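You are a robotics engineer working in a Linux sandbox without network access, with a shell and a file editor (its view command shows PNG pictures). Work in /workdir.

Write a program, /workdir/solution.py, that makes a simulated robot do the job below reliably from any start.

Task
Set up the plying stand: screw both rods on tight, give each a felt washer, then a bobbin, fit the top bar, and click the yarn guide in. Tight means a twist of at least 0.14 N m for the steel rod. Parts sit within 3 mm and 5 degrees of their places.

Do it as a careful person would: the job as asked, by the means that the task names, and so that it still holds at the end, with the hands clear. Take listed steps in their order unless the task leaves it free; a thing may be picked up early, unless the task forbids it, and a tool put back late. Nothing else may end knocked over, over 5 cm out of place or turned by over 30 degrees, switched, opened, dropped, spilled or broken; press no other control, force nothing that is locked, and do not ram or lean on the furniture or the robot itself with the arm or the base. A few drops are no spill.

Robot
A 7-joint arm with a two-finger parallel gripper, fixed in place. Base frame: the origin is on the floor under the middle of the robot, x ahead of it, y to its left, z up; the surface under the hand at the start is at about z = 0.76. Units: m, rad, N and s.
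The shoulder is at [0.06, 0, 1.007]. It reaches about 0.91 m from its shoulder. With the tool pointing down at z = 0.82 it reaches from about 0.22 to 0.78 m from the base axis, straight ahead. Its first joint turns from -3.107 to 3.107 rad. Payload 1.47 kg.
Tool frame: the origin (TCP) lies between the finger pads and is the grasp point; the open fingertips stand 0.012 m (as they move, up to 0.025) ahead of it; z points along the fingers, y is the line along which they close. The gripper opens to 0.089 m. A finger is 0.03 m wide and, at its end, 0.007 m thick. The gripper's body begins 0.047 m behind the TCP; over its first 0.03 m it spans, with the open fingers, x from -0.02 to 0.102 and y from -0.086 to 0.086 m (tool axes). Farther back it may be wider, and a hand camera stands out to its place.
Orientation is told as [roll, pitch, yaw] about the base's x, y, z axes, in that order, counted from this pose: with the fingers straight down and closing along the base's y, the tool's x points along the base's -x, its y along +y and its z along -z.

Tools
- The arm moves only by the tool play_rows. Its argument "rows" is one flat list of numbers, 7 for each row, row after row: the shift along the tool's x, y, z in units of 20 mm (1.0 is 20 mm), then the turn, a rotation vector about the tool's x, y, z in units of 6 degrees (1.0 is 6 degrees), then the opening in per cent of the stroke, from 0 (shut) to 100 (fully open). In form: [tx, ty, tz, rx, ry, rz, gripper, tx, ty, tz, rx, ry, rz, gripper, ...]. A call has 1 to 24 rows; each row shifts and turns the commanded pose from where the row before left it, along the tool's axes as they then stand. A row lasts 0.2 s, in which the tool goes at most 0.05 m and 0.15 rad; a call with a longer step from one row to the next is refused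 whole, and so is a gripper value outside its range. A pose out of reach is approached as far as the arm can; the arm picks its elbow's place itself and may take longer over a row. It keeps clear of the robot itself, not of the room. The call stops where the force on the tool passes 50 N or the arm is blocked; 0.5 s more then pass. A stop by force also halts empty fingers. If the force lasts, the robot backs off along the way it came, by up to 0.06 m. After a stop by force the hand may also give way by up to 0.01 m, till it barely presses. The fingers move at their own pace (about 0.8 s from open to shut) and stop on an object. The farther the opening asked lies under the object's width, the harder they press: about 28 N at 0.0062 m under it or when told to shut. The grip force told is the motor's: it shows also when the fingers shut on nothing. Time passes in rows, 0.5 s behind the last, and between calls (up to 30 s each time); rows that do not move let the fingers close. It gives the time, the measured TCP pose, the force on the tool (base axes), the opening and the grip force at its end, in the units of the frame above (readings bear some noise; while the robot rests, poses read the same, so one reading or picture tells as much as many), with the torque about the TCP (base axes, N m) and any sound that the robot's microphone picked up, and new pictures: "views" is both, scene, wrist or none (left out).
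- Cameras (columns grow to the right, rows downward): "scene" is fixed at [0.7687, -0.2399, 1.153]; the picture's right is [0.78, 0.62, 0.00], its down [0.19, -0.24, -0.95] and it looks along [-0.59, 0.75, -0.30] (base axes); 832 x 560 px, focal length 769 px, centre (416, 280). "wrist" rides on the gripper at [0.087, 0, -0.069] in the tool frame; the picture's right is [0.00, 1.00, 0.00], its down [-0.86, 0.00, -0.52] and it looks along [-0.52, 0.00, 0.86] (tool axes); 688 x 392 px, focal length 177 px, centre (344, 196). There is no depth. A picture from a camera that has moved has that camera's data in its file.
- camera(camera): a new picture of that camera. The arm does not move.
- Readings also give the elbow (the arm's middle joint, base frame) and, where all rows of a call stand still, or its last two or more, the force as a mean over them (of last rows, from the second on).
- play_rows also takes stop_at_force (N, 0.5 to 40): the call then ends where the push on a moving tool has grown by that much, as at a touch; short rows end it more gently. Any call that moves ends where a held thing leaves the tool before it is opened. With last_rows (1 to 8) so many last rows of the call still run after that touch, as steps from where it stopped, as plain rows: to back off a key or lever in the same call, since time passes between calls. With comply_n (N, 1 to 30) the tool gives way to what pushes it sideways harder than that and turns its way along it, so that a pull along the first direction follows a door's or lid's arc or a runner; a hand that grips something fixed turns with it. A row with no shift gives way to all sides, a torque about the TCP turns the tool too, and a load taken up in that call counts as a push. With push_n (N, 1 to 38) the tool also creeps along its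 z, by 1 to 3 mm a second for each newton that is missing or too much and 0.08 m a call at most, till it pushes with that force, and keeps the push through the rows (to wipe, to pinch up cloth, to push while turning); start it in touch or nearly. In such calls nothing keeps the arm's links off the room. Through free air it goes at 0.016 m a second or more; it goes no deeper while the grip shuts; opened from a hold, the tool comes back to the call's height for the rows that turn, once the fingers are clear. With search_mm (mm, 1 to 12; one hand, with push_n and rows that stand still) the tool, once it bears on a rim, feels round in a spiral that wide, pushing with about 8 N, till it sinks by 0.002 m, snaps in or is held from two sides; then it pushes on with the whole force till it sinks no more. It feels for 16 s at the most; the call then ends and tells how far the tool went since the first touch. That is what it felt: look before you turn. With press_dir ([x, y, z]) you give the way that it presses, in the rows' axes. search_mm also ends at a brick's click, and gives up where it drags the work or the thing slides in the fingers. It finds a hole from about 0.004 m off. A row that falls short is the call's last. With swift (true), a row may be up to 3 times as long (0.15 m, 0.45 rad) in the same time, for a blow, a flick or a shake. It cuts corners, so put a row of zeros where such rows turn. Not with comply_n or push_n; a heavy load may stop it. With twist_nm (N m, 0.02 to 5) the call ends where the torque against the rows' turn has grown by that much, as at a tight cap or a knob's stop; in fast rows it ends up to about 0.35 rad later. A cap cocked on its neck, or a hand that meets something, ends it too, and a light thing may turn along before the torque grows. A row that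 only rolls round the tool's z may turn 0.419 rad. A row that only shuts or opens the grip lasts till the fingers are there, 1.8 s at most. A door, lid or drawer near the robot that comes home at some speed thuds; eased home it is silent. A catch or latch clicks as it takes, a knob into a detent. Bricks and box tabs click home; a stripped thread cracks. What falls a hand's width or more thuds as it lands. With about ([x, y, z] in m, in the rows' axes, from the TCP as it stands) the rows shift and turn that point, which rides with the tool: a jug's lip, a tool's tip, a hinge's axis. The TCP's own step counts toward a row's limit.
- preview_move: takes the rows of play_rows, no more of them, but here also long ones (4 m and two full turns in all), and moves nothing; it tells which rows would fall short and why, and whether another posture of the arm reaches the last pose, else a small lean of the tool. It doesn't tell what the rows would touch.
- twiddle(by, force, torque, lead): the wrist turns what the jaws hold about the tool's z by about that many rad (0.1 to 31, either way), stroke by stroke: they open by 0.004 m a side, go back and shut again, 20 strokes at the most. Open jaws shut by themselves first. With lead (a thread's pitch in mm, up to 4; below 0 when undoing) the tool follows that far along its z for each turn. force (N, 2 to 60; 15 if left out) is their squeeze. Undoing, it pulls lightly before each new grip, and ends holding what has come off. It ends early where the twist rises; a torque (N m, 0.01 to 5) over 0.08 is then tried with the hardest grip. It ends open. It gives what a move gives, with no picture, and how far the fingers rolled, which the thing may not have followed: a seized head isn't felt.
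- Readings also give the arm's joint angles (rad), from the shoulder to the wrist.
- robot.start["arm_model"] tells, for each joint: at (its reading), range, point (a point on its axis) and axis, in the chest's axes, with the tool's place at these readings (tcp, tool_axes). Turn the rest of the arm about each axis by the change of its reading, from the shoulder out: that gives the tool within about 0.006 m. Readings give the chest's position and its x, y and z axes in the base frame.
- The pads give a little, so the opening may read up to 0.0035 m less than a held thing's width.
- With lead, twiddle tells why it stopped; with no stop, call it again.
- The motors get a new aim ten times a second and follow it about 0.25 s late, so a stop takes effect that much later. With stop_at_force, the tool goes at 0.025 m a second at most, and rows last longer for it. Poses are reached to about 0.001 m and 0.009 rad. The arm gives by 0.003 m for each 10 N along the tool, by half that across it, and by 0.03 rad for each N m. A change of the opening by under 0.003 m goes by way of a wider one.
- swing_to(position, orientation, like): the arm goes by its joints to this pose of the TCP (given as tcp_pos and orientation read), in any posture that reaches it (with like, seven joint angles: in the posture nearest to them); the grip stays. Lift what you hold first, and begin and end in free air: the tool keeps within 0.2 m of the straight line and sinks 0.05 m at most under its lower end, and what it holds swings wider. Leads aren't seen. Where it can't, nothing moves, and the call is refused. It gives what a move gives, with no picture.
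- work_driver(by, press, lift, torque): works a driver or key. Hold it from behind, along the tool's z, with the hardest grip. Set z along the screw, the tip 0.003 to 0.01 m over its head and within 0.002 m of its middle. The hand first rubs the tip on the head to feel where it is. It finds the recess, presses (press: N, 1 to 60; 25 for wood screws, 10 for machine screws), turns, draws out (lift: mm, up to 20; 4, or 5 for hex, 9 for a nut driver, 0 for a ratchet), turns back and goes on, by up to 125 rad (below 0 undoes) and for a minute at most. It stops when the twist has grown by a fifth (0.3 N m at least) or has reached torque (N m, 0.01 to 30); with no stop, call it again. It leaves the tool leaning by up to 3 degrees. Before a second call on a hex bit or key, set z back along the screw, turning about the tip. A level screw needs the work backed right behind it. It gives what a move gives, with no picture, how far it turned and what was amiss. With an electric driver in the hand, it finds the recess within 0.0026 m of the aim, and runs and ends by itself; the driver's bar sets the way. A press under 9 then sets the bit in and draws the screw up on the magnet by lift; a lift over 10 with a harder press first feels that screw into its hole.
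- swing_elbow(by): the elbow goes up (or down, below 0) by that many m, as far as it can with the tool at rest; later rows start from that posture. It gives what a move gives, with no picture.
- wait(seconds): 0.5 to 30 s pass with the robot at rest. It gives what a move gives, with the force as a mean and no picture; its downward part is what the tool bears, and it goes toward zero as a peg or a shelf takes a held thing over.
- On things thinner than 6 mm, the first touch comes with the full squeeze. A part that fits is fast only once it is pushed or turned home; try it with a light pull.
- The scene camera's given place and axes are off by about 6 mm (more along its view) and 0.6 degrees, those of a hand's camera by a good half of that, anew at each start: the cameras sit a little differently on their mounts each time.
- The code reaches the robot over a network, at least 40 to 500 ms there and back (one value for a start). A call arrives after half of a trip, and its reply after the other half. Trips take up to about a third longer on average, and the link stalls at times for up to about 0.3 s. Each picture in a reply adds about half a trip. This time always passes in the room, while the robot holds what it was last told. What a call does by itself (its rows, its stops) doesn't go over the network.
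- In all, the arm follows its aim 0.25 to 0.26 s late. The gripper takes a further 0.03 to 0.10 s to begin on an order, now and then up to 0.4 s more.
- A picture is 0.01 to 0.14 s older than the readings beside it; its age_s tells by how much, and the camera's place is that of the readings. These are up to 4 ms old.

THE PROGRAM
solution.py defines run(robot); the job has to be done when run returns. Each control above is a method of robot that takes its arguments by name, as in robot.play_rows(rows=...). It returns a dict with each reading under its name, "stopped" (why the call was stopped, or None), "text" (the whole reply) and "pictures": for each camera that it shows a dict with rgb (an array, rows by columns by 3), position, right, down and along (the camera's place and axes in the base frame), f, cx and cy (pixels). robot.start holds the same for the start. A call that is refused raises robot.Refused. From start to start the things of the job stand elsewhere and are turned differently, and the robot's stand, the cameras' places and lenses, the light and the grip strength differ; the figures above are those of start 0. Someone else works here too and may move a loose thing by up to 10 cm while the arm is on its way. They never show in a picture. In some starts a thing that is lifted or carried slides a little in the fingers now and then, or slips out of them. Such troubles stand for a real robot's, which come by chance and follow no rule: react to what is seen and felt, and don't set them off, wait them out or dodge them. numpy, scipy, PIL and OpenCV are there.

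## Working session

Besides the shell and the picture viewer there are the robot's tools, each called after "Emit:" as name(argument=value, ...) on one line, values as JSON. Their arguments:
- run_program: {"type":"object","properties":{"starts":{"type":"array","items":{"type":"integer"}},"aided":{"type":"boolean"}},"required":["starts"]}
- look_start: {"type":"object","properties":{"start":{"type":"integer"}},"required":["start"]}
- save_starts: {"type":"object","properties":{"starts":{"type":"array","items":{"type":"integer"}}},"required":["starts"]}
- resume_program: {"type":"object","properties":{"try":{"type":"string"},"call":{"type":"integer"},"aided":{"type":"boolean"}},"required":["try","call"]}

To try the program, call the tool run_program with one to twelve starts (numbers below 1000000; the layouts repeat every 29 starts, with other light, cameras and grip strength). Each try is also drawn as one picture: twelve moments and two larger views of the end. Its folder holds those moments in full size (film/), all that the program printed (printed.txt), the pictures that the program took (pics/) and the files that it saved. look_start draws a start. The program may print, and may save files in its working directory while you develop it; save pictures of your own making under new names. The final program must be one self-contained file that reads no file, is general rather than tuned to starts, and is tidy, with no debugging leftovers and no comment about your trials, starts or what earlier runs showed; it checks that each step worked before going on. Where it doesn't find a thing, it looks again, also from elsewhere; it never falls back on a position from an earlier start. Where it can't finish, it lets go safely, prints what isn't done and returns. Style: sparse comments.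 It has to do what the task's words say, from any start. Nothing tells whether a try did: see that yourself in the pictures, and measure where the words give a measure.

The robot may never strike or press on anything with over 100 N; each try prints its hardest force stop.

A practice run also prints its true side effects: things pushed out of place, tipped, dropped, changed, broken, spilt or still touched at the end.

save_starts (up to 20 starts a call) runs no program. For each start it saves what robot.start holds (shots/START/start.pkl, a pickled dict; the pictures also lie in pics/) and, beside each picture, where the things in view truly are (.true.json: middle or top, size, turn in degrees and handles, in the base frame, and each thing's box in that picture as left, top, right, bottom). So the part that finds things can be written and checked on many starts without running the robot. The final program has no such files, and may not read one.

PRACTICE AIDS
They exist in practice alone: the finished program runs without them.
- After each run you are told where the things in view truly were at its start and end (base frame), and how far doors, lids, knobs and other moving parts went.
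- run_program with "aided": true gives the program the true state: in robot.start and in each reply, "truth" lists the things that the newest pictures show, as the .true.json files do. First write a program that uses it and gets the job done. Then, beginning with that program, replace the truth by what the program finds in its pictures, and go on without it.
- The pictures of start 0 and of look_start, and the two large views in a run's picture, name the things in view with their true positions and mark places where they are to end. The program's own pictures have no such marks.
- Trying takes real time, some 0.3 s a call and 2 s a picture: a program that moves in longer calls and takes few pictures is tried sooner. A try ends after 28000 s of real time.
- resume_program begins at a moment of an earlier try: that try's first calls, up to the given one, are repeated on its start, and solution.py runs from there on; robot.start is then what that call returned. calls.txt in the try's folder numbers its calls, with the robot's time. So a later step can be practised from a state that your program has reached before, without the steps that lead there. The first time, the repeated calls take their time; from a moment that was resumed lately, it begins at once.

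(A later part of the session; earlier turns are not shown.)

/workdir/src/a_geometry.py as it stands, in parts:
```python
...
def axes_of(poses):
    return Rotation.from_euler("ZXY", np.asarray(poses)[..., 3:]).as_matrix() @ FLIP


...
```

```bash
cd /workdir; python3 - <<'EOF'
import pickle,numpy as np,sys,glob,cv2
sys.path[:0]=['src']
from a_geometry import *
np.set_printoptions(linewidth=200,suppress=True)
for s in (0,1,11,26,3,4,15,28,6,19,21,25):
    L=pickle.load(open(f'runs/011_start{s}/log.pkl','rb'))
    E=[];F=[]
    for a,b in zip(L,L[1:]):
        if 'd' in b:
            goal=b['goal'] if 'goal' in b else a['pose']+b['d']
            tip=lambda p:p[:3]+axes_of(p)@[0,0,.127]
            E.append((b['pose']-goal)*1000); F.append((tip(b['pose'])-tip(goal))*1000)
    E=np.array(E);F=np.array(F)
    print(s,L[-1]['tag'],'rms',np.sqrt((E**2).mean(0)).round(2),'tip',np.sqrt((F**2).mean(0)).round(2),'dt',round((L[-1]['time']-L[-21]['time'])/20,2))
    if s in (1,3):
        for a,b in list(zip(L,L[1:]))[-12:]: print('    ',(b['d'][:2]*1000).round(1),((b['pose']-a['pose'])*1000).round(1),((np.array(b['joint angles'])-a['joint angles'])*1000).round())
ims=[]
for s in (1,11,26):
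    L=pickle.load(open(f'runs/011_start{s}/log.pkl','rb'))
    P=[cv2.imdecode(d['picture']['png'],1)[:,:,::-1] for d in L if 'picture' in d]
    ims.append(np.hstack([P[0],P[1],P[2]]))
    if s==11: ims.append(np.hstack([P[3],P[4],P[6]]))
cv2.imwrite('v/a.png',np.vstack(ims))
EOF
```

```text
0 swing rms [0.28 0.3  0.2  1.71 0.   1.98] tip [0.27 0.4  0.2 ] dt 1.03
1 swing rms [0.31 0.36 0.25 0.15 2.18 3.69] tip [0.46 0.5  0.25] dt 0.87
     [ 0.7 -0. ] [ 0.   1.6 -0.1  0.   0.   0. ] [ 7. -2. -5. -6. -2.  2.  0.]
     [-1.  -0.3] [-1.8  0.   0.  -0.   0.   2. ] [-3.  2.  4.  6.  2. -2.  4.]
     [0.  0.2] [ 2.  -0.2 -0.1  0.  -0.  -2. ] [ 3. -2. -4. -7. -2.  2. -4.]
     [-0.8 -0.9] [-1.6 -1.  -0.2  0.   0.   0. ] [-9.  2.  5. 10.  2. -4.  2.]
     [ 0.2 -0.4] [1.  0.8 0.1 0.  0.  0. ] [ 7.  0. -3. -7.  0.  2. -2.]
     [0.2 0.6] [ 0.   1.5 -0.2 -0.   0.   2. ] [ 7. -2. -3. -3. -2.  0.  2.]
     [-1.3  0.2] [-1.1 -1.2 -0.2  0.   0.   0. ] [-8.  2.  5.  8.  2. -2.  2.]
     [ 1.  -0.2] [ 1.6 -0.2  0.2  0.  -0.  -2. ] [ 1. -2. -4. -7. -2.  2. -4.]
     [-0.6  0.6] [-1.4  0.2  0.1 -0.   0.   2. ] [-1.  2.  2.  6.  2. -2.  2.]
     [0.2 0.7] [ 0.8  0.8 -0.2  0.  -0.  -2. ] [ 5.  0. -3. -6.  0.  2.  0.]
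     [-0.3 -1.2] [-0.4 -1.3  0.2  0.   0.   0. ] [-7.  0.  5.  6.  0. -2. -2.]
     [-0.1 -0.4] [0.2 0.  0.  0.  0.  0. ] [ 0.  0. -2.  0.  0.  0.  0.]
11 swing rms [0.31 0.31 0.27 0.45 1.18 5.  ] tip [0.3  0.64 0.27] dt 0.89
26 swing rms [0.37 0.28 0.2  2.18 0.32 1.98] tip [0.38 0.35 0.2 ] dt 1.04
3 step rms [0.62 0.39 0.38 1.1  0.45 1.02] tip [0.62 0.41 0.38] dt 0.79
     [ 0.7 -0. ] [ 0.4 -0.1 -0.1 -2.   1.  -1. ] [0. 1. 0. 0. 0. 0. 0.]
     [-1.  -0.3] [-0.1  0.   0.   0.   0.   0. ] [0. 0. 0. 0. 0. 0. 0.]
     [0.  0.2] [0.2 0.3 1.3 0.  0.  0. ] [ 0. -1.  0. -3.  0.  3.  0.]
     [-0.8 -0.9] [-1.4 -0.6 -0.1 -0.   0.   1. ] [-3. -4.  4.  7.  3. -3.  0.]
     [ 0.2 -0.4] [ 0.   0.  -0.1  0.  -0.  -1. ] [0. 0. 0. 0. 0. 0. 0.]
     [0.2 0.6] [0. 0. 0. 0. 0. 0.] [0. 0. 0. 0. 0. 0. 0.]
     [-1.3  0.2] [0. 0. 0. 0. 0. 0.] [0. 0. 0. 0. 0. 0. 0.]
     [ 1.  -0.2] [0. 0. 0. 0. 0. 0.] [0. 0. 0. 0. 0. 0. 0.]
     [-0.6  0.6] [0. 0. 0. 0. 0. 0.] [0. 0. 0. 0. 0. 0. 0.]
     [0.2 0.7] [ 0.4  1.1 -1.2 -0.   0.   1. ] [ 5.  4. -4. -4. -3.  0.  2.]
     [-0.3 -1.2] [-0.4 -1.   0.4  0.  -0.  -1. ] [-7. -4.  4.  6.  3. -2. -2.]
     [-0.1 -0.4] [-0.2 -1.2  0.   0.   0.   0. ] [-5. -3.  2.  5.  2. -2. -2.]
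4 step rms [0.4  0.49 0.22 0.   0.   0.32] tip [0.4  0.5  0.22] dt 0.9
15 step rms [0.6  0.54 0.49 0.   0.45 0.  ] tip [0.6  0.54 0.49] dt 0.78
28 step rms [0.44 0.42 0.33 0.16 0.47 0.  ] tip [0.44 0.41 0.33] dt 1.01
6 dip rms [0.81 0.63 0.77 0.32 0.   0.  ] tip [0.81 0.63 0.77] dt 1.53
19 dip rms [0.76 0.91 0.84 0.32 0.   0.45] tip [0.76 0.92 0.84] dt 1.67
21 dip rms [0.73 0.79 0.82 0.16 0.32 0.  ] tip [0.73 0.78 0.82] dt 1.47
25 dip rms [0.85 0.66 0.62 0.71 0.27 0.  ] tip [0.85 0.66 0.62] dt 1.76
```

View /workdir/v/a.png

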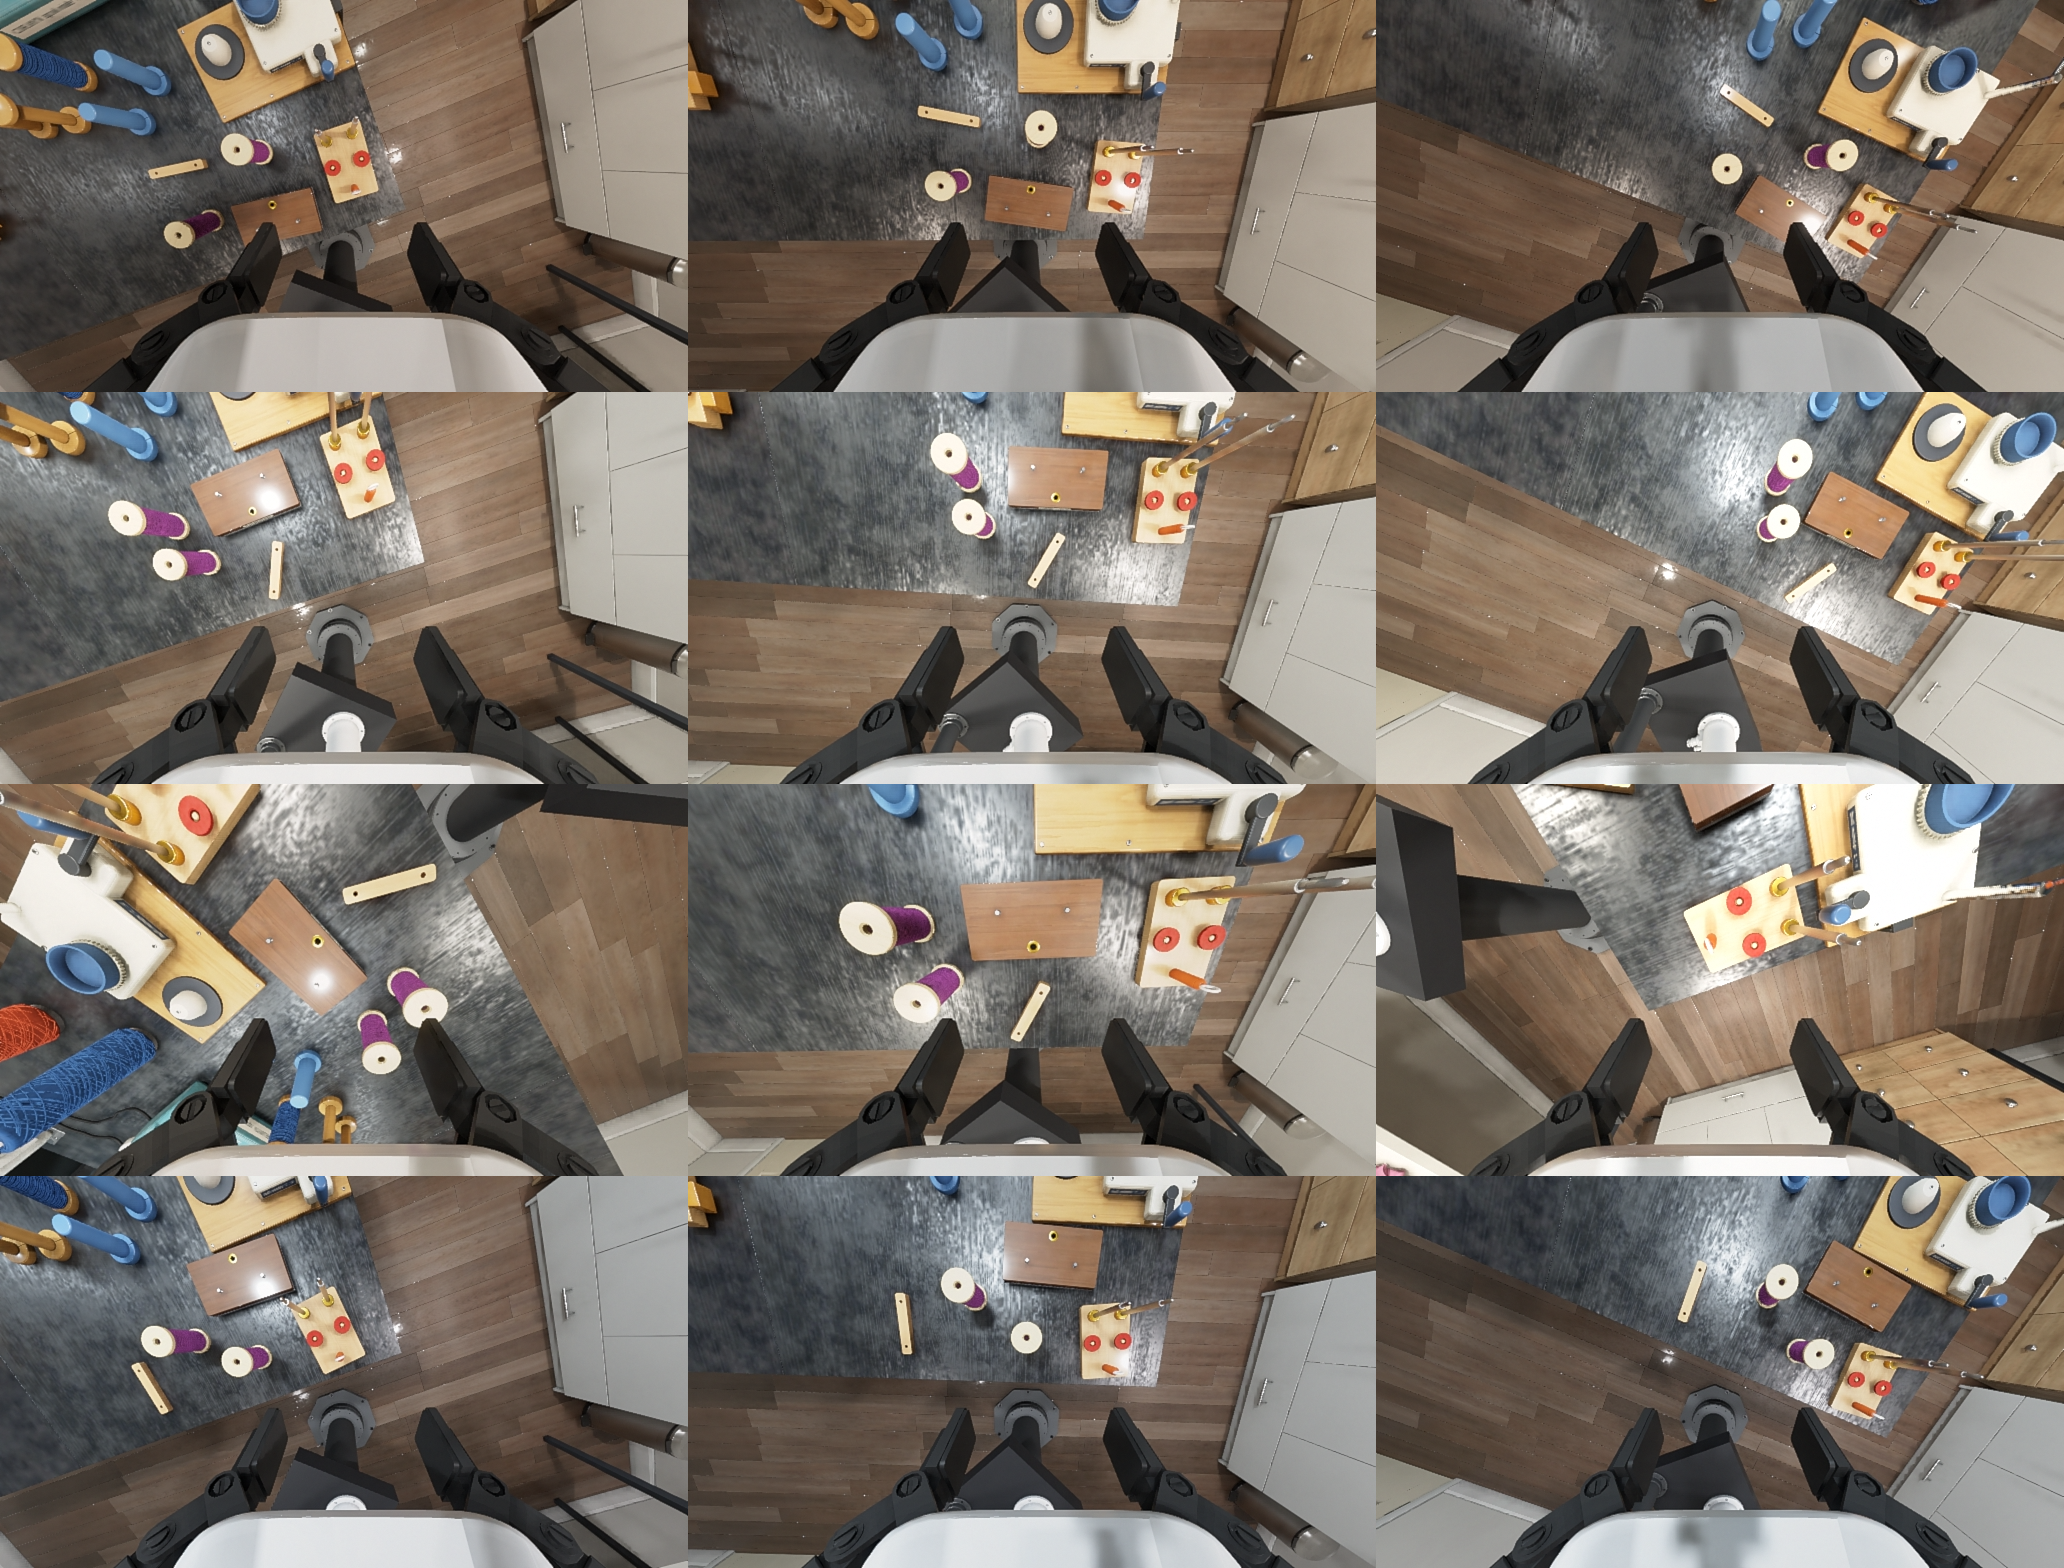

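```bash
cd /workdir; cat > dev/data.py <<'EOF'
import pickle,numpy as np,cv2,glob
def load(run):
    L=pickle.load(open(f'/workdir/runs/{run}/log.pkl','rb')); out=[]
    for d in L:
        if 'picture' in d:
            d['picture']['rgb']=cv2.imdecode(d['picture']['png'],1); out.append(d)
    return L,out
def proj(p,P):
    Q=np.asarray(P)-p['position']; z=Q@p['along']; return np.stack([p['cx']+p['f']*(Q@p['right'])/z,p['cy']+p['f']*(Q@p['down'])/z],-1)
def crop(p,P,half,k):
    u,v=proj(p,P); im=cv2.getRectSubPix(p['rgb'],(2*half[0],2*half[1]),(float(u),float(v)))
    return cv2.resize(im[:,:,::-1],None,fx=k,fy=k,interpolation=cv2.INTER_CUBIC)
def grid(ims,cols):
    ims=list(ims)
    while len(ims)%cols: ims.append(ims[0]*0)
    return np.vstack([np.hstack(ims[i:i+cols]) for i in range(0,len(ims),cols)])
def tget(T,n): return [t for t in T if t['name']==n]
EOF
python3 - <<'EOF'
import sys; sys.path[:0]=['/workdir/dev']
from data import *
ims=[]
for s,ks in ((3,(3,5,6)),(19,(3,4,7)),(25,(4,5,6))):
    L,V=load(f'011_start{s}')
    for k in ks:
        T=V[k]['truth']; t=tget(T,'plying stand base' if k<6 else 'felt washer')
        ims.append(crop(V[k]['picture'],np.mean([x['centre'] for x in t],0),(80,70),4))
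cv2.imwrite('/workdir/v/a.png',grid(ims,3))
EOF
```

```text
(no output)
```

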